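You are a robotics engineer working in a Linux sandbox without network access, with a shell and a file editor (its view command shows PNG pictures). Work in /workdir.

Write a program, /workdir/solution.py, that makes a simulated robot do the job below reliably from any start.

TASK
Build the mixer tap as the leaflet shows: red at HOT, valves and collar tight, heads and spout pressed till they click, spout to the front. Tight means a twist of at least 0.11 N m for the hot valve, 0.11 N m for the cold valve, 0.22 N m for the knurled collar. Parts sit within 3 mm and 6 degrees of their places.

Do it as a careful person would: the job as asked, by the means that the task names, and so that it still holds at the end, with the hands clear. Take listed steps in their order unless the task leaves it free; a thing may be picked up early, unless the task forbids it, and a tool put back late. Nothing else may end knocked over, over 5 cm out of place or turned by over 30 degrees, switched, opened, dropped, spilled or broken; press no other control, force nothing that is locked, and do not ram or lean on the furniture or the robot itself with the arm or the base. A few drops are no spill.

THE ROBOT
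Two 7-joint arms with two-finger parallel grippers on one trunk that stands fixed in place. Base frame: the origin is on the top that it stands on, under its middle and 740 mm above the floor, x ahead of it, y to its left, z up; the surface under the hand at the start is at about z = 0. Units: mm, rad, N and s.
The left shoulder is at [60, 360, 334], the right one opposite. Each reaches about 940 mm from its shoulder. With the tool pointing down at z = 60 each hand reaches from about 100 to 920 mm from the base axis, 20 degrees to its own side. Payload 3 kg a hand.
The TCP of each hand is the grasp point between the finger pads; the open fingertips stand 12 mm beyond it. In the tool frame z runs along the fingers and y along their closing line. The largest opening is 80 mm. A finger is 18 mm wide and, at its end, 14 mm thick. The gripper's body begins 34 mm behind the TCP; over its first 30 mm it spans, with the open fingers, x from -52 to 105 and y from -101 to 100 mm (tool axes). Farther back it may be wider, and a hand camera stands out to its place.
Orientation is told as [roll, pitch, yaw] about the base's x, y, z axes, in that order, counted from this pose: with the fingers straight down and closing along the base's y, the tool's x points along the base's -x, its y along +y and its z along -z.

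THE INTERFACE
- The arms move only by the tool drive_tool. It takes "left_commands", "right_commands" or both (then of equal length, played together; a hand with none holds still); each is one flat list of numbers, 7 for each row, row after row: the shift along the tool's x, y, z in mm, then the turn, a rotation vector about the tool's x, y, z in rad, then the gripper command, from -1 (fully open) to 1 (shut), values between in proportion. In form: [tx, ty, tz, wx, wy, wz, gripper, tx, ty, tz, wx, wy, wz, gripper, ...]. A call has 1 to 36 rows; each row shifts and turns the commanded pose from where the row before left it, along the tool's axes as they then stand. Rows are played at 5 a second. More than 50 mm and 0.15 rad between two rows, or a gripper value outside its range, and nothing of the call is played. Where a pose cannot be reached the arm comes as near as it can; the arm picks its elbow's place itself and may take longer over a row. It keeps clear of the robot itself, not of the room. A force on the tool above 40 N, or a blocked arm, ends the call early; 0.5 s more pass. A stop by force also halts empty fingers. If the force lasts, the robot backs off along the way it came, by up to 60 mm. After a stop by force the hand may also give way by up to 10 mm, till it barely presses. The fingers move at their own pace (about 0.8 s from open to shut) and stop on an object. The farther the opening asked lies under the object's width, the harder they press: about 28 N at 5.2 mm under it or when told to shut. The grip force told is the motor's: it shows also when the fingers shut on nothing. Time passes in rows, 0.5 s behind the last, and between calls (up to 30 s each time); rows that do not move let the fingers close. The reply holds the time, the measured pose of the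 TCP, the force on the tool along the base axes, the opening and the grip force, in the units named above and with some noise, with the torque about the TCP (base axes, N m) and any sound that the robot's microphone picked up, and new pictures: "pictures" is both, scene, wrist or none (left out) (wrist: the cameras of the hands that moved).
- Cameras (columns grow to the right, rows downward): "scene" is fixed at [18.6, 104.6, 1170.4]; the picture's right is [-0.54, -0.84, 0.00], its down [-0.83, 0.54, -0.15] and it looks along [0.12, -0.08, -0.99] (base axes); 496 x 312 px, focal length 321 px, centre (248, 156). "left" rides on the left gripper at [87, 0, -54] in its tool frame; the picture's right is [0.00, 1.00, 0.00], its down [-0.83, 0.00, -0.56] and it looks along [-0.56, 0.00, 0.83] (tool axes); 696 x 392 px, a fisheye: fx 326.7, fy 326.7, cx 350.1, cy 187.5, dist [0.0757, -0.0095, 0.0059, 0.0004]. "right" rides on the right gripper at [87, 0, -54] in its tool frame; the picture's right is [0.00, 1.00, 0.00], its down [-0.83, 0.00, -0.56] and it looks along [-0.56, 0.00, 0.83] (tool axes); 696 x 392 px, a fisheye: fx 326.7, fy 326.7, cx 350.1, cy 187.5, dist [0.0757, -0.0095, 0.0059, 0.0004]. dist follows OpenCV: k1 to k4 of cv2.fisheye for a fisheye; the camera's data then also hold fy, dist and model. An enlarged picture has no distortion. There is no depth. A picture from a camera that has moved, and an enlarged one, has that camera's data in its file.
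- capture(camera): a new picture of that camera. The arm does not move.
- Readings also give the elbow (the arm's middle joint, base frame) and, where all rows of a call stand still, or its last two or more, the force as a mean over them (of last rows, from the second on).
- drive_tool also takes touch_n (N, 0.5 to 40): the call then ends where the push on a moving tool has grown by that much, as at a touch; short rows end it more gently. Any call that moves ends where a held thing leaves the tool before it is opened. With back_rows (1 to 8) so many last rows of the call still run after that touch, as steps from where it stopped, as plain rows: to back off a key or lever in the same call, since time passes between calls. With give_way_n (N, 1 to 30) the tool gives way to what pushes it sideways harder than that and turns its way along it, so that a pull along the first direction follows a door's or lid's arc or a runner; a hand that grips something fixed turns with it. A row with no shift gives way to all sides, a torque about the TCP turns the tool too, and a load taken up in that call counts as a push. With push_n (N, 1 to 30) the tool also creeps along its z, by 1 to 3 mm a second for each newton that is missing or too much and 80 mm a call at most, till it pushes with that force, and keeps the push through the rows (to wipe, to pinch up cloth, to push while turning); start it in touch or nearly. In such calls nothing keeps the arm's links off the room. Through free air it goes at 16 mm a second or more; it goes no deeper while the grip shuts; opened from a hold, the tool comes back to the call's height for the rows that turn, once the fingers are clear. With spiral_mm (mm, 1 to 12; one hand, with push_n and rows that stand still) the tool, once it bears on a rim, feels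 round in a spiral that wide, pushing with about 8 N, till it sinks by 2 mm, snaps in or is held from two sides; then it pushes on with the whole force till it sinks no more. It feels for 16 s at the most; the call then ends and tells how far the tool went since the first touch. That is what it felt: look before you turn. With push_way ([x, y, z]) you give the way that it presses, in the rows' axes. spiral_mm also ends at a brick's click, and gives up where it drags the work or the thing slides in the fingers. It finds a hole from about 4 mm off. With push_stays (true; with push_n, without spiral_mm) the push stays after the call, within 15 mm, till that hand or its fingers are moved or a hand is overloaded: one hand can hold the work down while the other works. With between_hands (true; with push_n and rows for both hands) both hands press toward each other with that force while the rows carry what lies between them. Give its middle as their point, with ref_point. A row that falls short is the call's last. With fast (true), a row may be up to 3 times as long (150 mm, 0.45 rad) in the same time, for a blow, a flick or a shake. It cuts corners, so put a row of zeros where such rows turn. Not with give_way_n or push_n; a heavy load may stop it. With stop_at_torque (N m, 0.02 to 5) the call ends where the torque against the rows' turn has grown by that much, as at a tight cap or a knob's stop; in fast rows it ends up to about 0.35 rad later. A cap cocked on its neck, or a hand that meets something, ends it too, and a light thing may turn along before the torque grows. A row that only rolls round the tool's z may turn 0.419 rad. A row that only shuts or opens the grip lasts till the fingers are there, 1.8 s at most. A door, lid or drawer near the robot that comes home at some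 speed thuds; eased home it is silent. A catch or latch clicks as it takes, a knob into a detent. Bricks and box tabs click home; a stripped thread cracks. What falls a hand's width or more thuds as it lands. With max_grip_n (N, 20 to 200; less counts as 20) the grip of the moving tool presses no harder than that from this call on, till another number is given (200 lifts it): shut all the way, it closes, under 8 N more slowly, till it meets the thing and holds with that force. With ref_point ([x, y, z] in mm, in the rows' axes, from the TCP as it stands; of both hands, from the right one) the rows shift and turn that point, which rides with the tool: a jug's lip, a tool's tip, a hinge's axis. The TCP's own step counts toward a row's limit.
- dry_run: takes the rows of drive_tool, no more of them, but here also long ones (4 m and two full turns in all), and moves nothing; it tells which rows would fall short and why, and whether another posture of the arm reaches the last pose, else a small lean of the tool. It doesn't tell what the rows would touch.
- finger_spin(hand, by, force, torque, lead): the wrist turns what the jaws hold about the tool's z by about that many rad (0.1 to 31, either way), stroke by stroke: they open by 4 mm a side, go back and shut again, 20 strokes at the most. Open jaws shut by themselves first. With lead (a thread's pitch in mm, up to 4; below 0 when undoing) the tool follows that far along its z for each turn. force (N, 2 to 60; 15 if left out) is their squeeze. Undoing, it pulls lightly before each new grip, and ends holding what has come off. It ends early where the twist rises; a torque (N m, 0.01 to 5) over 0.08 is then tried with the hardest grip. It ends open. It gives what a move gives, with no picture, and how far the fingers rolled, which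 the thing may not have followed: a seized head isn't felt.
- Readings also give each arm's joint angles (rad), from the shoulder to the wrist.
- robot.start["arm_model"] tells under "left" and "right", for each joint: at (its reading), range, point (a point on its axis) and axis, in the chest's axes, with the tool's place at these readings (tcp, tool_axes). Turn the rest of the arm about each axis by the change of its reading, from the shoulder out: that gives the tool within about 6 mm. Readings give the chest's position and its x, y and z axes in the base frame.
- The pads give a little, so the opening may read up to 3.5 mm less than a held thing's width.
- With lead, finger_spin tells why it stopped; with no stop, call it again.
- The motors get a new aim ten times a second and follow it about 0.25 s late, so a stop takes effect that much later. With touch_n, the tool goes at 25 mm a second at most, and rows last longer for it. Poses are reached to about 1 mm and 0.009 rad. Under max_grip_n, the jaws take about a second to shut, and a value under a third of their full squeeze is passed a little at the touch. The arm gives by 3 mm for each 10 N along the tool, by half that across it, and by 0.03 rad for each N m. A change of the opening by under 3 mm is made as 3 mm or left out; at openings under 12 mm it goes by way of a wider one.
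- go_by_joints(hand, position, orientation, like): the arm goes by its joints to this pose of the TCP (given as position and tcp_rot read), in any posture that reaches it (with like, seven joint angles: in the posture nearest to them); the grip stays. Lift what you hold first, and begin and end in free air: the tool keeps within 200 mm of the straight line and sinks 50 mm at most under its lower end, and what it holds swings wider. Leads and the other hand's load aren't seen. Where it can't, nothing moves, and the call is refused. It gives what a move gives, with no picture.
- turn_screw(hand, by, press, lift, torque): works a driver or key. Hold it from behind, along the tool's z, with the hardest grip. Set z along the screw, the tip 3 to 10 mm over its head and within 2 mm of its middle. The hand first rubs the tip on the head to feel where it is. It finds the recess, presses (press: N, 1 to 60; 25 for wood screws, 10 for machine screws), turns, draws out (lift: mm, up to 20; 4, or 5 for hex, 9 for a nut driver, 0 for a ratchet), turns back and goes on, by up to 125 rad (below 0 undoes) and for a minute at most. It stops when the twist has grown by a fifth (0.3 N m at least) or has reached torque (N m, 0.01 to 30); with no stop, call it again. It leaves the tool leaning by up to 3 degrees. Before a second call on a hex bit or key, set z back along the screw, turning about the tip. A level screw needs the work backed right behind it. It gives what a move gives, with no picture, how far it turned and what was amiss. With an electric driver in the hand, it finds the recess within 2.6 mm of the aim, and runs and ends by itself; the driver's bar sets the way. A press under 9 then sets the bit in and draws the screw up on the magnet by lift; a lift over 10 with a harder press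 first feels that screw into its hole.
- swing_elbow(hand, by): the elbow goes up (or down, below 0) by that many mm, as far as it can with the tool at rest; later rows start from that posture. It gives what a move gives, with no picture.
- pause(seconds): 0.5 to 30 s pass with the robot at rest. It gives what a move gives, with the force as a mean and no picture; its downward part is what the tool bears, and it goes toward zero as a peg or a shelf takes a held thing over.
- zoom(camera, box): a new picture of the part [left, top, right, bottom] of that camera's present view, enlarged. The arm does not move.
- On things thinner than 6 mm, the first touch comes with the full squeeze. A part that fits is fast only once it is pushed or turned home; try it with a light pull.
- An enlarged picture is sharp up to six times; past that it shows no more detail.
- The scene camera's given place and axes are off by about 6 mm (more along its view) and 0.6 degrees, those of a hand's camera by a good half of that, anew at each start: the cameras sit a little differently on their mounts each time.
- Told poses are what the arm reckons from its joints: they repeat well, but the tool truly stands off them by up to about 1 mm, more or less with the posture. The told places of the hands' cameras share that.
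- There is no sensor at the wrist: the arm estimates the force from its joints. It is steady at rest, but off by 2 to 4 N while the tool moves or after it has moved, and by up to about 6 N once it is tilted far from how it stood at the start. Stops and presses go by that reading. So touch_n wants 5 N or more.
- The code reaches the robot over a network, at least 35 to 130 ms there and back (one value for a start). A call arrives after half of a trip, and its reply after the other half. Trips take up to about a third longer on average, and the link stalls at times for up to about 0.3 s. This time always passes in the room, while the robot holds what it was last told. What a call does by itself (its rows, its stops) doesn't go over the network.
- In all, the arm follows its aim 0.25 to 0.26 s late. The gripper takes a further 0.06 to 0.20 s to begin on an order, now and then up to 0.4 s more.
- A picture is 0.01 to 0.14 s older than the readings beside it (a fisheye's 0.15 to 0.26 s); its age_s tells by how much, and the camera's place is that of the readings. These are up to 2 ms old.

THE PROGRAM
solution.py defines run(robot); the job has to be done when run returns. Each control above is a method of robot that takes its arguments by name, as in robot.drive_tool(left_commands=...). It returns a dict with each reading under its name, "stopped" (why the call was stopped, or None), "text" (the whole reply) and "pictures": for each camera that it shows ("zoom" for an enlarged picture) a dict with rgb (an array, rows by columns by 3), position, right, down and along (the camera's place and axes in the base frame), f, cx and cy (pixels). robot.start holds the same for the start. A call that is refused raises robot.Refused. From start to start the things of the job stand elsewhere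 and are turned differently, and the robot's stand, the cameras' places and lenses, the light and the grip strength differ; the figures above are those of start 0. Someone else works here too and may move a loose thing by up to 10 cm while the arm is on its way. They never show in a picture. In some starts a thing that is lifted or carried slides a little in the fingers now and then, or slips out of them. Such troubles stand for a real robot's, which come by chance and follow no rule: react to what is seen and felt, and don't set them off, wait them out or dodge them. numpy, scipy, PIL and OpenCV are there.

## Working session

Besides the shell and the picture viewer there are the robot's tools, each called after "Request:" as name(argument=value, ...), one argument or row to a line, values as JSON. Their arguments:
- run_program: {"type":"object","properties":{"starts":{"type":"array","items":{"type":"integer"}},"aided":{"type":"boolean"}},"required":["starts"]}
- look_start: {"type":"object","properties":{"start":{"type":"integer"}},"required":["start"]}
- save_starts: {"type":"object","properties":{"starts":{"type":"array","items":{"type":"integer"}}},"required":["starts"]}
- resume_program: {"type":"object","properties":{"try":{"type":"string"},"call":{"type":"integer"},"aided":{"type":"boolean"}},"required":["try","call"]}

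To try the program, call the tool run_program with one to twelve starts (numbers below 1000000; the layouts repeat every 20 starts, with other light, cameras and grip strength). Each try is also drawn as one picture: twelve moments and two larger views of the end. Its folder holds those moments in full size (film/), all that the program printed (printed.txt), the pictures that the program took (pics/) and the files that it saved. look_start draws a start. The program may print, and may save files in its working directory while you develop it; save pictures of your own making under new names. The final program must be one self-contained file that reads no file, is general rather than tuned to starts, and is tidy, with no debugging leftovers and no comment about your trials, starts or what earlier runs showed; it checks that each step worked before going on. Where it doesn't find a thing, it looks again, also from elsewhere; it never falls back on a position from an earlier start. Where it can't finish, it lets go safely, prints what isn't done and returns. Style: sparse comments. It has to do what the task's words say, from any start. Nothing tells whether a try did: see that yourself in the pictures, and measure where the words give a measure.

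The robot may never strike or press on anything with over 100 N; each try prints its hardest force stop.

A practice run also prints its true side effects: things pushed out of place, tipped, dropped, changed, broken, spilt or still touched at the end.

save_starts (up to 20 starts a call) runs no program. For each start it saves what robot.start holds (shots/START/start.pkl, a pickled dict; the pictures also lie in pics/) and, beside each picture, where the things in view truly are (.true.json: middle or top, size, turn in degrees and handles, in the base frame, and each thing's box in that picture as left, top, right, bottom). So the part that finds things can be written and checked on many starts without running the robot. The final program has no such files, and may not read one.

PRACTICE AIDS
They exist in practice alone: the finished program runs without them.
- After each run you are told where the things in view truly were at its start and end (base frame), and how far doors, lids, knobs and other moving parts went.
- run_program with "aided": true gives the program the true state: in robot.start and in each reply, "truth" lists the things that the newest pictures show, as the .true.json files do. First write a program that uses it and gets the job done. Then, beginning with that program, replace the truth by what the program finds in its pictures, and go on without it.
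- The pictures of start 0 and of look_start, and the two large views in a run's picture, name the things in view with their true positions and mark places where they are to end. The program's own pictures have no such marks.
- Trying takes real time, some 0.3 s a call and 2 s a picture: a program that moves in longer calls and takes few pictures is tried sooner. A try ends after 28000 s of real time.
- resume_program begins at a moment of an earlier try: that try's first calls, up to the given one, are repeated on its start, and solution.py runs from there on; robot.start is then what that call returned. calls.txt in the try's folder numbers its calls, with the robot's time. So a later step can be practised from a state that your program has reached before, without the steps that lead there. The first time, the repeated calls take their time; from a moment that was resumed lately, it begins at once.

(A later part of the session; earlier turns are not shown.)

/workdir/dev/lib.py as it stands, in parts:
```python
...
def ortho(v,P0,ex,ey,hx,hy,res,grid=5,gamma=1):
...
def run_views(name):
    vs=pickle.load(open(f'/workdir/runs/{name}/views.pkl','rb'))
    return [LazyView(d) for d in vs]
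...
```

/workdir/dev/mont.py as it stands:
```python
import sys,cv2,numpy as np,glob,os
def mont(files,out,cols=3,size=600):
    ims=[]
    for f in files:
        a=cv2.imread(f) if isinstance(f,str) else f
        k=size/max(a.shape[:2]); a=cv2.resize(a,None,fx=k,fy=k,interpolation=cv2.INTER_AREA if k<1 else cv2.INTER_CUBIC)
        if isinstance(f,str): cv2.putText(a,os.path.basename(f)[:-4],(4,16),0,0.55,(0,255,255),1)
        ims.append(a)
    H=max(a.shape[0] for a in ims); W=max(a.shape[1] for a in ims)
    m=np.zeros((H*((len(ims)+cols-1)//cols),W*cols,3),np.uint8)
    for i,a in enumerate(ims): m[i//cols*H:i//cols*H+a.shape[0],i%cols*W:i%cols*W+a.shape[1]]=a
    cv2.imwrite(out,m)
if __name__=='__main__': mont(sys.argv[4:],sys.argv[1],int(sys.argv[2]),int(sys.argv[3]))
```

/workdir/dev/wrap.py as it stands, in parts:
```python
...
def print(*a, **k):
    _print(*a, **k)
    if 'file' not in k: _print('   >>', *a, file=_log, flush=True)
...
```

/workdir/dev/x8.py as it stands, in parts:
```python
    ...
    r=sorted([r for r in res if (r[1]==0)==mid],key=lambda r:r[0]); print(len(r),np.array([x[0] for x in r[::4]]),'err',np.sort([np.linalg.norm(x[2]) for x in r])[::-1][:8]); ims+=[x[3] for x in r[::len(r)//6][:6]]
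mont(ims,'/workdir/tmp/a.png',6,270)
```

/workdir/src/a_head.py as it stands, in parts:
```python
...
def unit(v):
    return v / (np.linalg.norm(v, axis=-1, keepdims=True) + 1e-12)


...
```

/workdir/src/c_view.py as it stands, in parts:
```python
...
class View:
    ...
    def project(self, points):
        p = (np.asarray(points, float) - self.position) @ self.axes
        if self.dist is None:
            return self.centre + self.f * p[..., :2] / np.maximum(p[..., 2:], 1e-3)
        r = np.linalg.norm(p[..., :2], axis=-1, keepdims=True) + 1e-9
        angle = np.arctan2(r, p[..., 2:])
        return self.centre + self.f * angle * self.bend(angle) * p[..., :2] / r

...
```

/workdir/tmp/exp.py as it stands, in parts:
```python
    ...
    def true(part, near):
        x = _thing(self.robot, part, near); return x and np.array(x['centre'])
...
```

```bash
cd /workdir && cat dev/lib.py dev/wrap.py dev/mk.sh dev/fake.py && cat tmp/exp.py | head -80
```

```text
import pickle,glob,json,os,sys
from mont import mont
for f in sorted(glob.glob('/workdir/src/[a-z]_*.py')): exec(compile(open(f).read(),f,'exec'))
np.set_printoptions(precision=2,suppress=True,linewidth=170)
def asview(d):
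    v=View.__new__(View); v.__dict__.update(d); v.rgb=v.rgb.astype(np.float32); return v
def ortho(v,P0,ex,ey,hx,hy,res,grid=5,gamma=1):
    xs=np.arange(-hx,hx,res); ys=np.arange(hy,-hy,-res)
    P=np.array(P0)+xs[None,:,None]*np.array(ex)+ys[:,None,None]*np.array(ey)
    uv=v.project(P).astype(np.float32)
    im=(255*(cv2.remap(v.rgb,uv[...,0],uv[...,1],cv2.INTER_LINEAR)[...,::-1]/255)**gamma).astype(np.uint8)
    if grid:
        o=im.copy()
        for g in range(-int(hx//grid)*grid,int(hx),grid):
            u=int((g+hx)/res); cv2.line(o,(u,0),(u,im.shape[0]),(255,0,0),1); cv2.putText(im,str(g),(u+2,12),0,0.35,(0,0,255),1)
        for g in range(-int(hy//grid)*grid,int(hy),grid):
            w=int((hy-g)/res); cv2.line(o,(0,w),(im.shape[1],w),(255,0,0),1); cv2.putText(im,str(g),(2,w-2),0,0.35,(0,0,255),1)
        im=cv2.addWeighted(im,0.75,o,0.25,0)
    return im
def survey_data(i):
    out,zooms,truth=pickle.load(open(f'/workdir/data/s{i}.pkl','rb'))
    return [asview(v) for v in out],[asview(v) for v in zooms],truth
def overlay(v,p,foot,axes,half=40,size=320):
    c=foot+axes[:,2]*p.height/2; k=size/2/half/v.scale(c)
    M=np.column_stack([k*np.eye(2),size/2-k*v.project(c)])
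    im=cv2.warpAffine(v.rgb[...,::-1].astype(np.uint8),M,(size,size))
    rs=[(z,r) for z,r,_ in p.rings] or [(z,s[2]) for s in p.sections for z in s[:2]]
    for z,r in rs:
        uv=v.project(foot+(r*heading(ROUND)+z*UP)@axes.T)*k+M[:,2]
        for u in uv: cv2.circle(im,tuple(np.int32(u*16)),8,(0,255,0),-1,cv2.LINE_AA,4)
    return im
def run_views(name):
    vs=pickle.load(open(f'/workdir/runs/{name}/views.pkl','rb'))
    return [LazyView(d) for d in vs]
class LazyView(View):
    def __init__(s,d): s.jpg=d.pop('rgb'); s.__dict__.update(d)
    rgb=property(lambda s: cv2.imdecode(s.jpg,1)[...,::-1].astype(np.float32))
def tag(v):
    im=np.ascontiguousarray(np.nan_to_num(v.rgb[...,::-1]).astype(np.uint8)); cv2.putText(im,f'{v.call} {v.who[v.who[0]=="view_of"]}',(8,34),0,1.1,(0,255,255),2); return im
def marked(v,part,foot,axes,k=1,col=(0,255,0),im=None):
    im=cv2.resize(np.nan_to_num(v.rgb[...,::-1]).astype(np.uint8),None,fx=k,fy=k) if im is None else im
    P=part.marks((v.position-foot)@axes)[0]
    for u in (v.project(foot+P@axes.T)+.5)*k-.5: cv2.circle(im,tuple(np.int32(u*16)),16,col,-1,cv2.LINE_AA,4)
    return im
def part_named(n):
    K={'valve':Valve,'shroud':Shroud,'head':Head,'bush':Bush,'collar':Collar,'spout':Spout}[n.split()[-1]]
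    return K(n,0,{'hot':'red','cold':'blue'}[n.split()[0]] if K in (Valve,Head) else None)


import pickle as _pk, sys as _sys, time as _time, os as _os
np.set_printoptions(precision=2, suppress=True, linewidth=170)
_log = open('log.txt', 'w'); _views = []
def note(*a):
    print('   #', *[round(float(x), 2) if isinstance(x, (float, np.floating)) else x for x in a], file=_log, flush=True)
_print = print
def print(*a, **k):
    _print(*a, **k)
    if 'file' not in k: _print('   >>', *a, file=_log, flush=True)
class _Spy:
    def __init__(s, robot): s.robot = robot; s.start = robot.start; s.Refused = robot.Refused; s.n = 0; s.truth = None
    def __getattr__(s, name):
        def call(**kw):
            side = kw.get('hand') or kw.get('camera') or ('left' if 'left_commands' in kw else 'right' if 'right_commands' in kw else None)
            f = _sys._getframe(1); who = []
            while f and f.f_code.co_name != 'run':
                if f.f_code.co_name not in ('call', 'drive', 'enlarged', '_saving_fit', 'persist', 'fit', 'build'): who.append(f.f_code.co_name)
                f = f.f_back
            args = {k: (len(v) // 7 if k.endswith('commands') else np.round(v, 2).tolist()) for k, v in kw.items() if k not in ('hand', 'camera', 'position', 'orientation', 'box', 'like', 'pictures')}
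            head = f"{s.n + 1} {'<'.join(who[:3])} {name[:5]} {(side or ' ')[0]} {args if name in ('finger_spin',) or len(args) > 1 else ''}"
            try: r = getattr(s.robot, name)(**kw)
            except s.robot.Refused as e:
                _print(head, "REFUSED", e, np.round(kw.get('like', 0), 2), file=_log, flush=True); raise
            s.n += 1
            if r.get('truth') and r['pictures']: s.truth = r['truth']
            extra = [x[:400] for x in r['text'].split('\n') if not x.startswith(('left_', 'right_', 'chest', 'time_s', 'left joints', 'right joints', 'head pan', 'stops so far', 'taken')) and 'times; it has' not in x]
            if name == 'pause' and not extra: return r
            if side and side + '_position' in r:
                g = lambda k: r[side + '_' + k]
                _print(head, r['time_s'], g('position'), g('tcp_rot'), 'F', g('contact_force'), 'Tz', g('torque')[2], 'w', g('grip_width'), 'q', np.round(g('joint angles'), 2), *extra, file=_log, flush=True)
            else: _print(head, *extra, file=_log, flush=True)
            return r
        return call
def _thing(robot, part, near):
    t = robot.truth; t = t['things'] if isinstance(t, dict) else t
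    t = [x for x in t or [] if x['name'].split()[-1] == part.name.split()[-1]]
    return min(t, key=lambda x: np.linalg.norm(np.array(x['centre']) - near)) if t else None
def truly(arm):
    load = arm.load; c = arm.p + arm.R @ (load.foot + load.axes @ ([61, 0, 112] if isinstance(load.part, Spout) else load.part.height / 2 * UP)); x = _thing(arm.robot, load.part, c)
    return '' if x is None else f"TRUE off {((x['centre'] - c) @ arm.R).round(1)} tilt {x['tilt']} vs {np.degrees(np.arccos(min(1, (arm.R @ load.axes)[2, 2]))):.0f}"
def done(builder, part):
    arm = min(builder.arms, key=lambda a: a.p[2]); arm.view_of(part, part.foot, part.axes); x = _thing(arm.robot, part, part.middle)
    note('DONE', part.name, part.foot, x and (x['centre'], x['yaw'], x['tilt'], x['foot_top_z']))
_fit = Builder.fit
def _saving_fit(self, part):
    b = self.bench
    if not any(a.load for a in self.arms):
        _pk.dump(dict(parts={p.name: (p.foot, p.axes) for p in sum(self.stages, [])}, mounts={a.side: (a.mount, a.mount_axes) for a in self.arms}, bench=(b.centre, b.axes, b.block), bare=b.bare[::20, ::20],
                  solids={k: [(s.centre, s.half, s.axes, s.radius, s.barrel) for s in v] for k, v in self.room.solids.items()}, loose=[p.name for p in b.loose], undone=[part.name] + [p.name for p in self.undone if p is not part]), open(f'state_{self.robot.n}.pkl', 'wb'))
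    return _fit(self, part)
Builder.fit = _saving_fit
_run = run
def run(robot):
    spy = _Spy(robot); camera = Arm.camera; _os.makedirs('views', exist_ok=True)
    def saving(self, picture):
        v = camera(self, picture)
        if picture is not self.lens:
            _views.append(dict(v.__dict__, rgb=cv2.imencode('.jpg', picture['rgb'][..., ::-1], [1, 96, cv2.IMWRITE_JPEG_SAMPLING_FACTOR, cv2.IMWRITE_JPEG_SAMPLING_FACTOR_444])[1], call=spy.n, side=self.side, tool_p=self.p, tool_R=self.R, load=self.load and (self.load.part.name, self.load.foot.copy(), self.load.axes.copy()), opening=self.opening, truth=spy.truth,
                               who=[_sys._getframe(i).f_code.co_name for i in (2, 3, 4)], qs={k: self.readings[k + '_joint angles'] for k in OTHER}))
        return v
    Arm.camera = saving
    try: _run(spy)
    finally:
        _pk.dump(_views, open('views.pkl', 'wb')); note('cpu', _time.process_time())
cd /workdir; cat src/[a-z]_*.py $@ dev/wrap.py > solution.py
from lib import *
class FakeRobot:
    Refused=RuntimeError
    def __init__(s,i): s.start=pickle.load(open(f'/workdir/shots/{i}/start.pkl','rb'))
def world(i):
    robot=FakeRobot(i); rd=dict(robot.start); arms={s:Arm(robot,s,rd) for s in OTHER}
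    for s in OTHER: rd[s+'_joint angles']=PARKED[0]
    room=Room(arms); V,Z,T=survey_data(i)
    T0=json.load(open(f'/workdir/shots/{i}/pics/000_scene.true.json'))['things']
    lf=[x for x in T0 if x['name']=='leaflet'][0]; la=np.radians(lf['yaw']+90); le=at_height(lf['centre'],0)-96.5*heading(la)
    sp=[x for x in T if 'swan' in x['name']][0]['centre']; tap=np.array([sp[0]-42,sp[1]+250,0.])
    parts=[Valve('hot valve',HOT,'red'),Valve('cold valve',COLD,'blue'),Shroud('shroud 1',HOT),Shroud('shroud 2',COLD),Head('hot tap head',HOT,'red'),Head('cold tap head',COLD,'blue'),Bush('spout bush',0),Collar('knurled collar',0),Spout('spout',0)]
    b=Bench(room,parts); b.set_fittings((tap,0.),(tap+[40,290,0],0.),(tap+[103,-250,0],0.),(le,la))
    sh=[x for x in T if x['name']=='valve shroud']
    for p in parts[:-1]:
        x=sh.pop() if isinstance(p,Shroud) else [x for x in T if x['name']==p.name][0]
        if x['tilt']>45:
            fits=[p.identify(v,v.project(np.array(x['centre']))) for v in Z if v.thing['name']==p.name]
            _,f,a=max(fits,key=lambda f:f[0]); b.note(p,at_height(x['centre'],11.3)-29*a[:,2],a)
        else: b.note(p,at_height(x['centre'],x['foot_top_z'][0]),np.eye(3))
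    b.note(parts[-1],tap+[103,-250,3],turn(2,np.pi))
    return room,b,parts

def _test(self):
    for arm in self.arms: arm.calibrate()
    b, H, room = self.bench, self.hands, self.room
    b.survey(); rng = np.random.default_rng(int(self.robot.start['left_position'][0] * 10)); dropped = []
    parts = sum(self.stages[1:], []); _pk.dump(dict(parts={p.name: (p.foot, p.axes) for p in sum(self.stages, [])}, solids={k: [(s.centre, s.half, s.axes, s.radius, s.barrel) for s in v] for k, v in room.solids.items()}), open('before.pkl', 'wb'))
    def true(part, near):
        x = _thing(self.robot, part, near); return x and np.array(x['centre'])
    for part in parts:
        try:
            self.back_off(); plan = H.plan(part)
            if not plan or plan.merit < -1.8: continue
            arm = H.take(part, plan.pick)
            if isinstance(part, Spout):
                goal = room.way(arm, H.place_stance(arm, arm.load).posture, 40)[0]; arm.jump(arm.q + (goal - arm.q) * rng.uniform(0, 0.5))
            else:
                spots = H.free_spots(part); spot = spots[rng.integers(min(len(spots), 8))]
                room.take_up(required(room.stance([arm], grips_at(spot + rng.uniform(110, 170) * UP, ROUND[::2], rng.choice([-0.7, 0.9, 1.3]), 80), 0 * UP), 'no drop'))
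            part.foot = arm.p; arm.load = None; arm.set_opening(80); arm.rest(3)
        except (Setback, self.robot.Refused) as e:
            note('SETBACK', e)
            for arm in self.arms: arm.load = None
            self.back_off()
        try:
            room.solids.pop(part.name, None)
            if isinstance(part, Spout): room.solids['x'] = [Solid(at_height(part.foot, 0), [150, 150, 150])]; arm.line(arm.p + 80 * UP, arm.R)
            c = part.foot
            for dx, dy in ((0, 0), (-60, 130)):
                arm, view = b.look_down((np.clip(c[0] + dx, 210, 420), np.clip(c[1] + dy, -600, 600), 480))
                T = self.robot.truth; T = T['things'] if isinstance(T, dict) else T
                T = [t for t in T if t['name'].split()[-1] == part.name.split()[-1] and (part.colour is None or t['name'][:3] == part.name[:3]) and not any(flat_distance(t['centre'], o.middle) < 12 for o in parts if o is not part)]
                if T: c = np.array(T[0]['centre']); arm.close_up(c, 50)
            if not T: note('LOST', part.name); continue
            note('REST', part.name, T[0]['centre'], T[0]['tilt'], T[0]['foot_top_z'], 'from', part.foot.round())
            part.foot, part.axes = c - part.height / 2 * UP, np.eye(3)
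            if isinstance(part, Spout): continue
            room.solids[part.name] = part.solids()
            for tilt, away in ((0.5, 130), (0., 85)):
                st = room.stance(self.arms, grips_at(c + away * UP, rng.uniform(0, 7, 4), tilt, 80), 0 * UP)
                if st: room.take_up(st); st.arm.close_up(c, 40)
        except (Setback, self.robot.Refused) as e: note('SETBACK', e)
    for eye in OUTLOOKS[0] + OUTLOOKS[2]: b.look_down(eye)
    self.undone = []
Builder.build = _test
```

```bash
cd /workdir && ls runs | tail -20; grep -h "# REST" runs/032*/log.txt | cut -c1-200; ls runs/032_start2 runs/032_start2/* | head -30; cat dev/t_drag.py dev/t_ident.py dev/t_plan.py
```

```text
030_start19
030_start2
031_start1
031_start11
031_start12
031_start13
031_start14
031_start15
031_start18
031_start3
031_start5
031_start7
031_start8
031_start9
032_start10
032_start16
032_start17
032_start2
032_start4
032_start7
   # REST hot shroud [582.0, 391.0, 20.0] 90 [-6.0, 45.0] from [450. 220. 165.]
   # REST cold shroud [358.0, 366.0, 20.0] 90 [-6.0, 45.0] from [330. 420. 160.]
   # REST hot head [600.0, -559.0, 21.0] 90 [-3.0, 45.0] from [ 370. -580.  163.]
   # REST cold head [293.0, -456.0, 78.0] 0 [62.0, 94.0] from [ 330. -500.  162.]
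   # REST bush [190.0, 245.0, 13.0] 0 [0.0, 25.0] from [451. 220. 126.]
   # REST collar [85.0, -204.0, 10.0] 0 [0.0, 20.0] from [530. 220. 158.]
   # REST spout [317.0, -350.0, 115.0] 2 [-1.0, 230.0] from [ 389. -198.  233.]
   # REST hot shroud [79.0, 134.0, 22.0] 0 [0.0, 43.0] from [ 80. 134.   0.]
   # REST cold shroud [464.0, 243.0, 22.0] 0 [0.0, 43.0] from [464. 243.   0.]
   # REST hot head [170.0, -325.0, 21.0] 92 [-4.0, 47.0] from [ 289. -301.  127.]
   # REST cold head [323.0, -473.0, 21.0] 90 [-8.0, 50.0] from [ 370. -340.  118.]
   # REST bush [394.0, 324.0, 13.0] 0 [0.0, 25.0] from [449. 420. 123.]
   # REST collar [115.0, -97.0, 10.0] 0 [0.0, 20.0] from [114. -97.   0.]
   # REST spout [492.0, -9.0, 13.0] 91 [-3.0, 28.0] from [367.  27. 250.]
   # REST hot shroud [307.0, 234.0, 20.0] 90 [0.0, 39.0] from [490. 340. 170.]
   # REST cold shroud [496.0, -261.0, 27.0] 131 [-8.0, 62.0] from [ 370. -381.  148.]
   # REST hot head [334.0, -433.0, 16.0] 180 [0.0, 33.0] from [ 290. -420.  147.]
   # REST cold head [92.0, -167.0, 16.0] 0 [0.0, 33.0] from [  91. -167.    0.]
   # REST bush [-54.0, 135.0, 13.0] 0 [0.0, 25.0] from [  7. 194.   0.]
   # REST collar [163.0, -175.0, 10.0] 0 [0.0, 20.0] from [ 164. -175.    0.]
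   # REST spout [322.0, -98.0, 59.0] 90 [29.0, 89.0] from [355. -72. 214.]
   # REST hot shroud [334.0, 397.0, 20.0] 90 [-6.0, 45.0] from [530. 420. 137.]
   # REST cold shroud [102.0, 158.0, 22.0] 0 [0.0, 43.0] from [110. 109.   0.]
   # REST hot head [557.0, -497.0, 16.0] 0 [0.0, 33.0] from [ 450. -460.  117.]
   # REST cold head [289.0, -360.0, 80.0] 0 [64.0, 97.0] from [ 290. -460.  159.]
   # REST bush [148.0, 224.0, 13.0] 0 [0.0, 25.0] from [148. 224.   0.]
   # REST collar [131.0, -226.0, 10.0] 0 [0.0, 20.0] from [ 130. -225.    0.]
   # REST spout [317.0, -250.0, 115.0] 2 [-1.0, 230.0] from [375. -84. 234.]
   # REST hot shroud [366.0, 206.0, 22.0] 0 [0.0, 43.0] from [366. 206.   0.]
   # REST cold shroud [162.0, 148.0, 20.0] 90 [-6.0, 45.0] from [251.  40. 207.]
   # REST hot head [306.0, -453.0, 21.0] 90 [-8.0, 50.0] from [ 330. -299.  118.]
   # REST cold head [452.0, -376.0, 21.0] 90 [-3.0, 45.0] from [ 290. -300.  156.]
   # REST bush [470.0, 496.0, 13.0] 0 [0.0, 25.0] from [450. 460. 160.]
   # REST collar [139.0, -47.0, 10.0] 0 [0.0, 20.0] from [137. -42.   0.]
   # REST spout [348.0, -88.0, 31.0] 87 [-7.0, 69.0] from [416. -38. 206.]
   # REST hot shroud [371.0, 166.0, 22.0] 0 [0.0, 43.0] from [371. 166.   0.]
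   # REST hot head [417.0, -325.0, 16.0] 0 [0.0, 33.0] from [ 451. -340.  129.]
   # REST cold head [220.0, -482.0, 21.0] 90 [-3.0, 45.0] from [ 290. -380.  112.]
   # REST bush [691.0, -310.0, 14.0] 83 [-3.0, 32.0] from [ 530. -220.  137.]
   # REST collar [151.0, 7.0, 74.0] 0 [64.0, 84.0] from [ 409. -460.  118.]
   # REST spout [317.0, -150.0, 115.0] 2 [-1.0, 230.0] from [415. -40. 205.]
runs/032_start2/before.pkl
runs/032_start2/calls.txt
runs/032_start2/film.png
runs/032_start2/log.txt
runs/032_start2/printed.txt
runs/032_start2/solution.py
runs/032_start2/views.pkl

runs/032_start2:
before.pkl
calls.txt
film
film.png
log.txt
pics
printed.txt
solution.py
views
views.pkl

runs/032_start2/film:
00_0s.png
01_22s.png
02_51s.png
03_75s.png
04_109s.png
05_137s.png
06_183s.png
07_228s.png
08_285s.png
from fake import *
i=int(sys.argv[1]); word=sys.argv[2]; z=float(sys.argv[3])
room,b,parts=world(i); H=Handler(room,b)
for part in parts:
    if word in part.name: break
    if len(sys.argv)<5: b.note(part,b.seat(part.seat)+part.home*UP,turn(2,np.pi))
N=30000
yaw,tilt,lean,op=room.random.uniform([0,-.6,0,40],[2*np.pi,.7,.7,90],(N,4)).T; side=room.random.choice([-1,1],N); op=np.minimum(op,80)
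R=turn(2,yaw)@TOOL_DOWN@turn(0,lean*side)@turn(1,tilt)
tip=np.stack([0*op,side*(op/2+7),0*op+12],1); p=at_height(part.middle,z)-np.einsum('nij,nj->ni',R,tip)
G=Grips(p,R,op,0*op); rise=HOVER*UP
hands=np.concatenate([placed(hand_balls(G.opening),G.p+s*rise,G.R) for s in (0,.15,.4,.7,1)],-2)
things,robot=room.thing_gap(hands,[part.name]),solid_gap(hands,MAST+PLINTHS+COLUMNS)-2
g=np.minimum(things,robot); seen=[]; print((R[:,2,1]*side).max())
for k in np.argsort(-g+5*lean+5*abs(tilt))[:3000]:
    if all(abs(wrap(yaw[k]-y))>.4 for y in seen) and len(seen)<4:
        seen.append(yaw[k]); why=min(((float(solid_gap(hands[k],v)),n) for n,v in room.solids.items() if n!=part.name))
        print(i,'yaw %.2f tilt %.2f lean %.2f op %d side %d things %.1f robot %.1f'%(yaw[k],tilt[k],lean[k],op[k],side[k],things[k],robot[k]),why[1],[(lambda c:c and round(float(c[0]),1))(room.chain(s,[G.p[k]+rise,G.p[k]],G.R[k],hand_balls(50)[-2:],[part.name])) for s in OTHER])
from lib import *
import time
P={'hot valve':Valve('hv',0,'red'),'cold valve':Valve('cv',0,'blue'),'hot tap head':Head('hh',0,'red'),'cold tap head':Head('ch',0,'blue'),'valve shroud':Shroud('s',0),'spout bush':Bush('b',0),'knurled collar':Collar('c',0)}
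Z=[z for i in range(20) for z in survey_data(i)[1]]
rng=np.random.default_rng(0)
for n,p in P.items():
    S=[];E=[];O=[];t=time.time()
    for v in Z:
        if v.thing['name']!=n: continue
        c=np.array(v.thing['centre']); top=v.thing['foot_top_z'][1]
        px=v.project(at_height(c+rng.normal(0,1.5,3),min(top,42) if v.thing['tilt']<45 else 14))
        s,p.foot,p.axes=p.identify(v,px); S.append(s); E.append(p.middle-c)
        O.append(max(o.identify(v,px)[0] for o in P.values() if o is not p and o.colour==p.colour))
    S=np.array(S);E=np.array(E)
    print(n,'score',np.sort(S)[:5],np.median(S).round(2),'other',np.sort(O)[-3:],'err',np.sort(np.linalg.norm(E[S>0.6],axis=1))[-3:],E[S>0.6].std(0),round((time.time()-t)/len(S),2))
from fake import *
import time
for i in map(int,sys.argv[1:]):
    room,b,parts=world(i); H=Handler(room,b); t=time.time(); out=[]
    order=list(range(9))
    if not parts[0].stands: order[:2]=[1,0]
    saved=dict(room.solids); bad=[]
    def relay(part):
        pick=H.pick_stance(H.arms,part,part.awkward_grips(room.random))
        return '%s%.1f t%.2f l%.2f z%d gap%.0f'%(pick.arm.side[0],pick.merit,pick.R[2,0],pick.R[2,1],pick.p[2],float(room.thing_gap(placed(hand_balls(pick.opening),pick.p,pick.R),[part.name]))) if pick else 'NONE'
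    for k in order:
        part=parts[k]; plan=H.plan(part)
        if not plan or plan.merit<-2:
            s=f"{part.name} {part.middle[:2].round()} {plan and round(plan.merit,1)} relay {relay(part)}"
            if k>2:
                now=room.solids; room.solids=saved; s+=' early '+relay(part); room.solids=now
            out.append(s)
        b.note(part,b.seat(part.seat)+part.home*UP,turn(2,np.pi))
    print(i,round(time.time()-t),'s',*out,sep='\n    ' if out else ' ',flush=True)
```

```bash
cd /workdir/dev && cat > t_drop0.py <<'E'
from lib import *
ims=[]
for r in sorted(glob.glob('/workdir/runs/032*')):
    for v in run_views(os.path.basename(r)):
        if v.who[0]=='_test':
            T=v.truth['things'] if isinstance(v.truth,dict) else v.truth
            t=min(T,key=lambda t:np.linalg.norm(v.project(np.array(t['centre']))-v.size/2))
            if t['tilt']>30 and 'spout'!=t['name'].split()[-1]:
                im=cv2.resize(np.ascontiguousarray(v.rgb[...,::-1].astype(np.uint8)),(200,200)); cv2.putText(im,f"{r[-2:]} {v.call} {t['tilt']}",(3,14),0,.45,(0,255,255),1); ims.append(im)
print(len(ims),t)
while len(ims)%9: ims.append(ims[0]*0)
cv2.imwrite('/workdir/tmp/a.png',np.vstack([np.hstack(ims[i:i+9]) for i in range(0,len(ims),9)]))
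E
python t_drop0.py
```

```text
54 {'name': 'swan neck spout', 'centre': [317.0, -150.0, 115.0], 'size': [28.0, 146.0, 225.0], 'yaw': -90.0, 'tilt': 2, 'foot_top_z': [-1.0, 230.0]}
```

View /workdir/tmp/a.png

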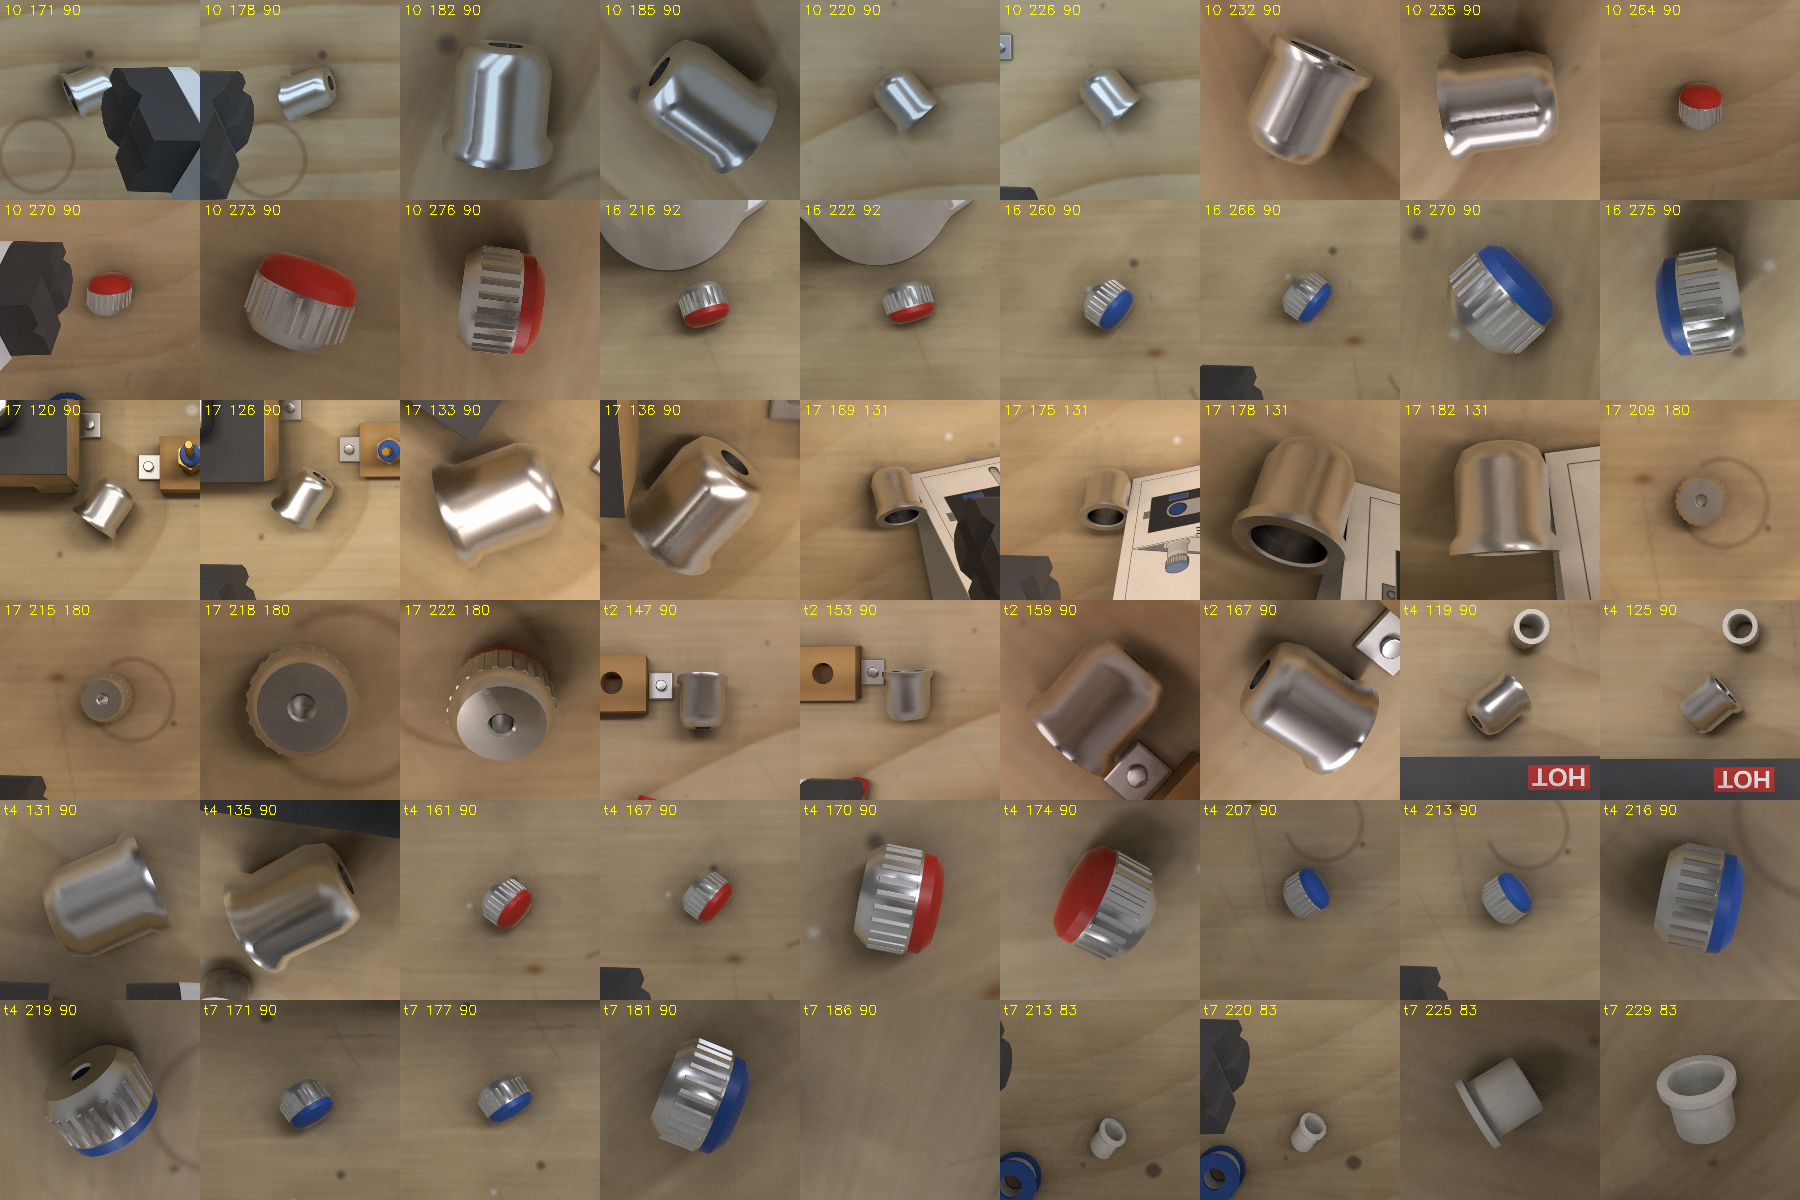

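```bash
cd /workdir && for f in runs/0[23]*/log.txt; do grep -B1 -H "slipped\|left the tool" $f | grep -v "^--" | sed 's/runs.//; s/.log.txt//' | sed -E 's/ F \[.*w / w /; s/ q \[[^]]*\]//' | cut -c1-190; done | head -70
```

```text
025_start0-633 set_opening<take<move_out drive r  984.2 [186.2, 9.3, 29.6] [0.335, 0.525, -2.976] w 9.0
025_start0:634 line<reach<take drive r  985.3 [186.2, 8.5, 46.0] [0.338, 0.524, -2.974] w the measured one
025_start0:   # SETBACK the collar slipped out of the fingers
025_start0:   >> Stopped: the collar slipped out of the fingers. Not fitted: collar, spout.
025_start11-122 set_opening<take<fetch drive r  111.5 [314.1, 262.5, 35.9] [0.002, 0.0, -3.018] w 23.7
025_start11:123 line<reach<take drive r  112.7 [314.3, 262.5, 54.3] [0.002, 0.0, -3.018] w the measured one
025_start2-748 jump<travel<take_up go_by r  1155.9 [382.4, -230.4, 159.0] [-0.059, 0.701, 0.974] w the measured one
025_start2:   # SETBACK the spout slipped out of the fingers
025_start2:   >> Stopped: the spout slipped out of the fingers. Not fitted: spout.
025_start4-376 line<reach<take drive r  610.0 [365.8, 205.9, 56.3] [-0.005, 0.005, 3.14] w 39.7
025_start4:377 line<withdraw<take drive r  610.5 [365.9, 206.1, 57.5] [-0.005, 0.005, 3.14] w the measured one
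025_start4:   # SETBACK the cold shroud slipped out of the fingers
031_start1-   # hold 0.96 [ 0.7   0.04 -1.33] [ 0.11 -0.47 -0.04] TRUE off [-0.2  0.5 -0. ] tilt 0 vs 0
031_start1:420 jump<travel<take_up go_by l  637.2 [293.4, 613.0, 180.9] [-0.107, 0.531, 1.185] w the measured one
031_start1:   # SETBACK the hot shroud slipped out of the fingers
031_start11-   # hold 0.46 [5.12 0.96 5.52] [ 0.59  5.46 -0.16] TRUE off [ 0.   0.5 11.3] tilt 0 vs 0
031_start11:458 jump<travel<take_up go_by r  665.3 [262.4, 118.4, 225.4] [0.025, -0.056, 0.527] w the measured one
031_start11:   # SETBACK the hot shroud slipped out of the fingers
031_start11-622 jump<travel<take_up go_by r  REFUSED it found no way there; nothing moved [ 0.09  0.14 -0.36  2.65 -2.11 -0.08  0.49]
031_start11:622 jump<travel<take_up go_by r  943.3 [350.5, -360.0, 100.5] [-0.167, -0.03, 2.208] w the measured one
031_start11:   # SETBACK the cold head slipped out of the fingers
031_start13-294 jump<travel<take_up go_by l  428.6 [401.9, 373.5, 156.4] [-0.459, 0.442, 0.026] w 23.7
031_start13:295 jump<travel<take_up go_by l  431.3 [371.2, 222.8, 168.1] [-0.757, -0.264, -1.515] w the measured one
031_start13:   # SETBACK the cold valve slipped out of the fingers
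031_start13-314 line<reach<lift drive l {'left_commands': 5, 'touch_n': 20} 466.3 [408.3, 105.3, 31.0] [-0.003, 0.032, 3.112] w 57.5
031_start13:315 line<withdraw<take drive l  468.4 [407.9, 105.9, 79.7] [-0.002, 0.032, 3.112] w the measured one
031_start13:   # SETBACK the cold valve slipped out of the fingers
031_start13-   # hold 0.9 [ 0.77 -0.04 -1.54] [ 0.12 -0.7  -0.04] TRUE off [-0.2  0.2  0.1] tilt 0 vs 0
031_start13:496 jump<travel<take_up go_by l  785.8 [327.5, 468.2, 194.8] [0.009, 0.588, 0.569] w the measured one
031_start13:   # SETBACK the hot shroud slipped out of the fingers
031_start5-   # hold 0.63 [ 0.14 -0.    0.53] [0.58 3.27 0.04] TRUE off [0.2 0.2 0.7] tilt 90 vs 90
031_start5:352 jump<travel<take_up go_by l  460.8 [349.0, 459.0, 142.3] [-0.653, 0.229, -0.487] w the measured one
031_start5:   # SETBACK the hot valve slipped out of the fingers
031_start5-368 set_opening<take<fetch drive l  479.7 [449.2, 578.5, 17.7] [0.002, 0.747, -0.074] w 23.7
031_start5:369 line<reach<lift drive l {'left_commands': 5, 'touch_n': 20} 481.9 [450.2, 577.6, 38.5] [0.002, 0.749, -0.074] w the measured one
031_start5:   # SETBACK the hot valve slipped out of the fingers
031_start5-   # hold 1.0 [-0.03  0.05  0.19] [0.08 0.06 0.03] TRUE off [ 0.4  0.2 -0.3] tilt 0 vs 0
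031_start5:698 jump<travel<take_up go_by l  1037.8 [199.4, -75.1, 220.1] [0.094, 0.136, -2.543] w the measured one
031_start5:   # SETBACK the collar slipped out of the fingers
031_start9-675 set_opening<take<fetch drive l  1076.9 [420.5, 509.2, 38.4] [0.0, 0.0, -0.131] w 40.5
031_start9:676 line<reach<lift drive l {'left_commands': 5, 'touch_n': 20} 1078.5 [420.6, 508.5, 56.5] [0.0, 0.0, -0.131] w the measured one
031_start9:   # SETBACK the cold shroud slipped out of the fingers
031_start9-724 line<reach<lift drive r {'right_commands': 5, 'touch_n': 20} 1149.5 [453.7, -111.6, 36.8] [-0.004, 0.005, 1.695] w 42.0
031_start9:725 line<withdraw<take drive r  1150.9 [454.1, -110.7, 75.9] [-0.004, 0.005, 1.698] w the measured one
031_start9:   # SETBACK the hot head slipped out of the fingers
032_start4-   # hold 0.99 [ 0.54 -0.01 -0.55] [-0.06 -0.55 -0.01] TRUE off [-0.4  0.3  0. ] tilt 0 vs 0
032_start4:111 jump<travel<take_up go_by r  138.7 [239.8, 51.8, 240.7] [0.239, 0.384, 2.892] w the measured one
032_start4:   # SETBACK the cold shroud slipped out of the fingers
```

```bash
cd /workdir && grep "#" runs/032_start10/log.txt | cut -c1-150 | tail -22; cat runs/032_start10/printed.txt | cut -c1-300 | tail
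```

```text
   # REST hot shroud [582.0, 391.0, 20.0] 90 [-6.0, 45.0] from [450. 220. 165.]
   # look cold shroud 0.79 [134.56 174.47   0.  ] [ 1.85 -0.01  0.  ] [ 1.   -0.01  0.  ] [0. 0. 1.]
   # hold 0.99 [ 0.6   0.06 -0.48] [-0.23 -0.5   0.01] TRUE off [-0.1  0.8 -0.4] tilt 0 vs 0
   # REST cold shroud [358.0, 366.0, 20.0] 90 [-6.0, 45.0] from [330. 420. 160.]
   # look hot head 0.99 [ 395.21 -474.81    0.  ] [ 0.54 -0.04  0.  ] [1.   0.01 0.  ] [0. 0. 1.]
   # hold 0.73 [-0.5   0.15 -0.22] [-0.26 -0.35  0.02] TRUE off [ 0.   0.2 -0.1] tilt 0 vs 0
   # REST hot head [600.0, -559.0, 21.0] 90 [-3.0, 45.0] from [ 370. -580.  163.]
   # look cold head 0.98 [ 279.31 -441.45    0.  ] [0.91 0.39 0.  ] [ 1.   -0.01  0.  ] [0. 0. 1.]
   # hold 0.77 [ 0.34  0.07 -0.79] [-0.13  0.43 -0.01] TRUE off [-0.4 -0.2 -0.9] tilt 0 vs 0
   # REST cold head [293.0, -456.0, 78.0] 0 [62.0, 94.0] from [ 330. -500.  162.]
   # look bush 0.75 [189.29 245.37   0.  ] [ 1.86 -0.22  0.  ] [ 1. -0.  0.] [0. 0. 1.]
   # hold 0.87 [-0.25  0.01  0.16] [-0.   -0.25  0.02] TRUE off [ 9.7  0.2 62.9] tilt 0 vs 0
   # REST bush [190.0, 245.0, 13.0] 0 [0.0, 25.0] from [451. 220. 126.]
   # look collar 0.85 [  84.9  -203.23    0.  ] [0.83 0.2  0.  ] [0.99 0.11 0.  ] [0. 0. 1.]
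   # hold 0.98 [-1.91 -0.09  0.7 ] [ 0.17  0.22 -0.08] TRUE off [ 8.5 -0.8 64.3] tilt 0 vs 0
   # updated TRUE off [10.5 -0.8 63.6] tilt 0 vs 0
   # REST collar [85.0, -204.0, 10.0] 0 [0.0, 20.0] from [530. 220. 158.]
   # look spout 0.88 [ 380.52 -350.05    3.  ] [ 1.02 -0.02  0.  ] [-1.    0.02 -0.04] [-0.04  0.    1.  ]
   # hold 0.84 [1.83 0.79 1.14] [ 0.02  0.84 -0.57] TRUE off [61.5 -9.6 98.8] tilt 2 vs 6
   # updated TRUE off [60.1 -9.5 99.1] tilt 2 vs 5
   # REST spout [317.0, -350.0, 115.0] 2 [-1.0, 230.0] from [ 389. -198.  233.]
   # cpu 56.35
```

```bash
cd /workdir/dev && python - <<'E'
from lib import *
import collections
c=collections.Counter()
for i in range(20):
    for t in json.load(open(f'/workdir/shots/{i}/pics/000_scene.true.json'))['things']: c[t['name'],tuple(np.round(sorted(t.get('size',[0])),-1))]+=1
print([(k[0],[int(x) for x in k[1]],n) for k,n in c.items()])
ims=[]
for r,calls in (('032_start10',(182,276)),('032_start17',(178,218)),('032_start7',(225,))):
    for v in run_views(r):
        if v.call in calls:
            T=v.truth['things'] if isinstance(v.truth,dict) else v.truth
            t=min(T,key=lambda t:np.linalg.norm(v.project(np.array(t['centre']))-v.size/2)); c=np.array(t['centre'])
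            d=unit(c-v.position); ex=unit(np.cross(v.axes[:,1],d)); ims.append(ortho(v,c,ex,np.cross(ex,d),32,32,.16,gamma=.8)); print(t,np.linalg.norm(c-v.position),v.size)
vs=[v for v in run_views('031_start5') if v.call>698]
for v in vs:
    T=v.truth['things'] if isinstance(v.truth,dict) else v.truth
    t=[t for t in T if 'collar' in t['name']]
    if t and v.dist is None and np.linalg.norm(v.project(np.array(t[0]['centre']))-v.size/2)<100:
        c=np.array(t[0]['centre']); d=unit(c-v.position); ex=unit(np.cross(v.axes[:,1],d)); ims.append(ortho(v,c,ex,np.cross(ex,d),32,32,.16,gamma=.8)); print(t); break
cv2.imwrite('/workdir/tmp/a.png',np.vstack([np.hstack(ims[i:i+3]) for i in range(0,6,3)]))
E
```

```text
[('valve shroud', [40, 40, 40], 39), ('spout bush', [20, 30, 30], 19), ('hot valve', [20, 20, 60], 20), ('hot tap head', [30, 40, 40], 20), ('cold valve', [20, 20, 60], 20), ('cold tap head', [30, 40, 40], 19), ('knurled collar', [20, 40, 40], 20), ('swan neck spout', [30, 150, 220], 20), ('leaflet', [190, 260, 420], 20), ('thread tape reel', [20, 50, 50], 8)]
{'name': 'valve shroud', 'centre': [582.0, 391.0, 20.0], 'size': [41.0, 39.0, 43.0], 'yaw': -159.0, 'tilt': 90, 'foot_top_z': [-6.0, 45.0]} 218.24778155048637 [696 696]
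{'name': 'hot tap head', 'centre': [600.0, -559.0, 21.0], 'size': [42.0, 42.0, 32.0], 'yaw': 87.0, 'tilt': 90, 'foot_top_z': [-3.0, 45.0]} 166.73025957809705 [696 696]
{'name': 'valve shroud', 'centre': [496.0, -261.0, 27.0], 'size': [41.0, 39.0, 43.0], 'yaw': -107.0, 'tilt': 131, 'foot_top_z': [-8.0, 62.0]} 222.31273011988773 [696 696]
{'name': 'hot tap head', 'centre': [334.0, -433.0, 16.0], 'size': [42.0, 42.0, 32.0], 'yaw': 2.0, 'tilt': 180, 'foot_top_z': [0.0, 33.0]} 222.3137123653308 [696 696]
{'name': 'spout bush', 'centre': [691.0, -310.0, 14.0], 'size': [31.0, 31.0, 25.0], 'yaw': 140.0, 'tilt': 83, 'foot_top_z': [-3.0, 32.0]} 220.18323922655958 [696 696]
[{'name': 'knurled collar', 'centre': [195.0, -114.0, 10.0], 'size': [44.0, 41.0, 20.0], 'yaw': 25.0, 'tilt': 180, 'foot_top_z': [0.0, 20.0]}]
```

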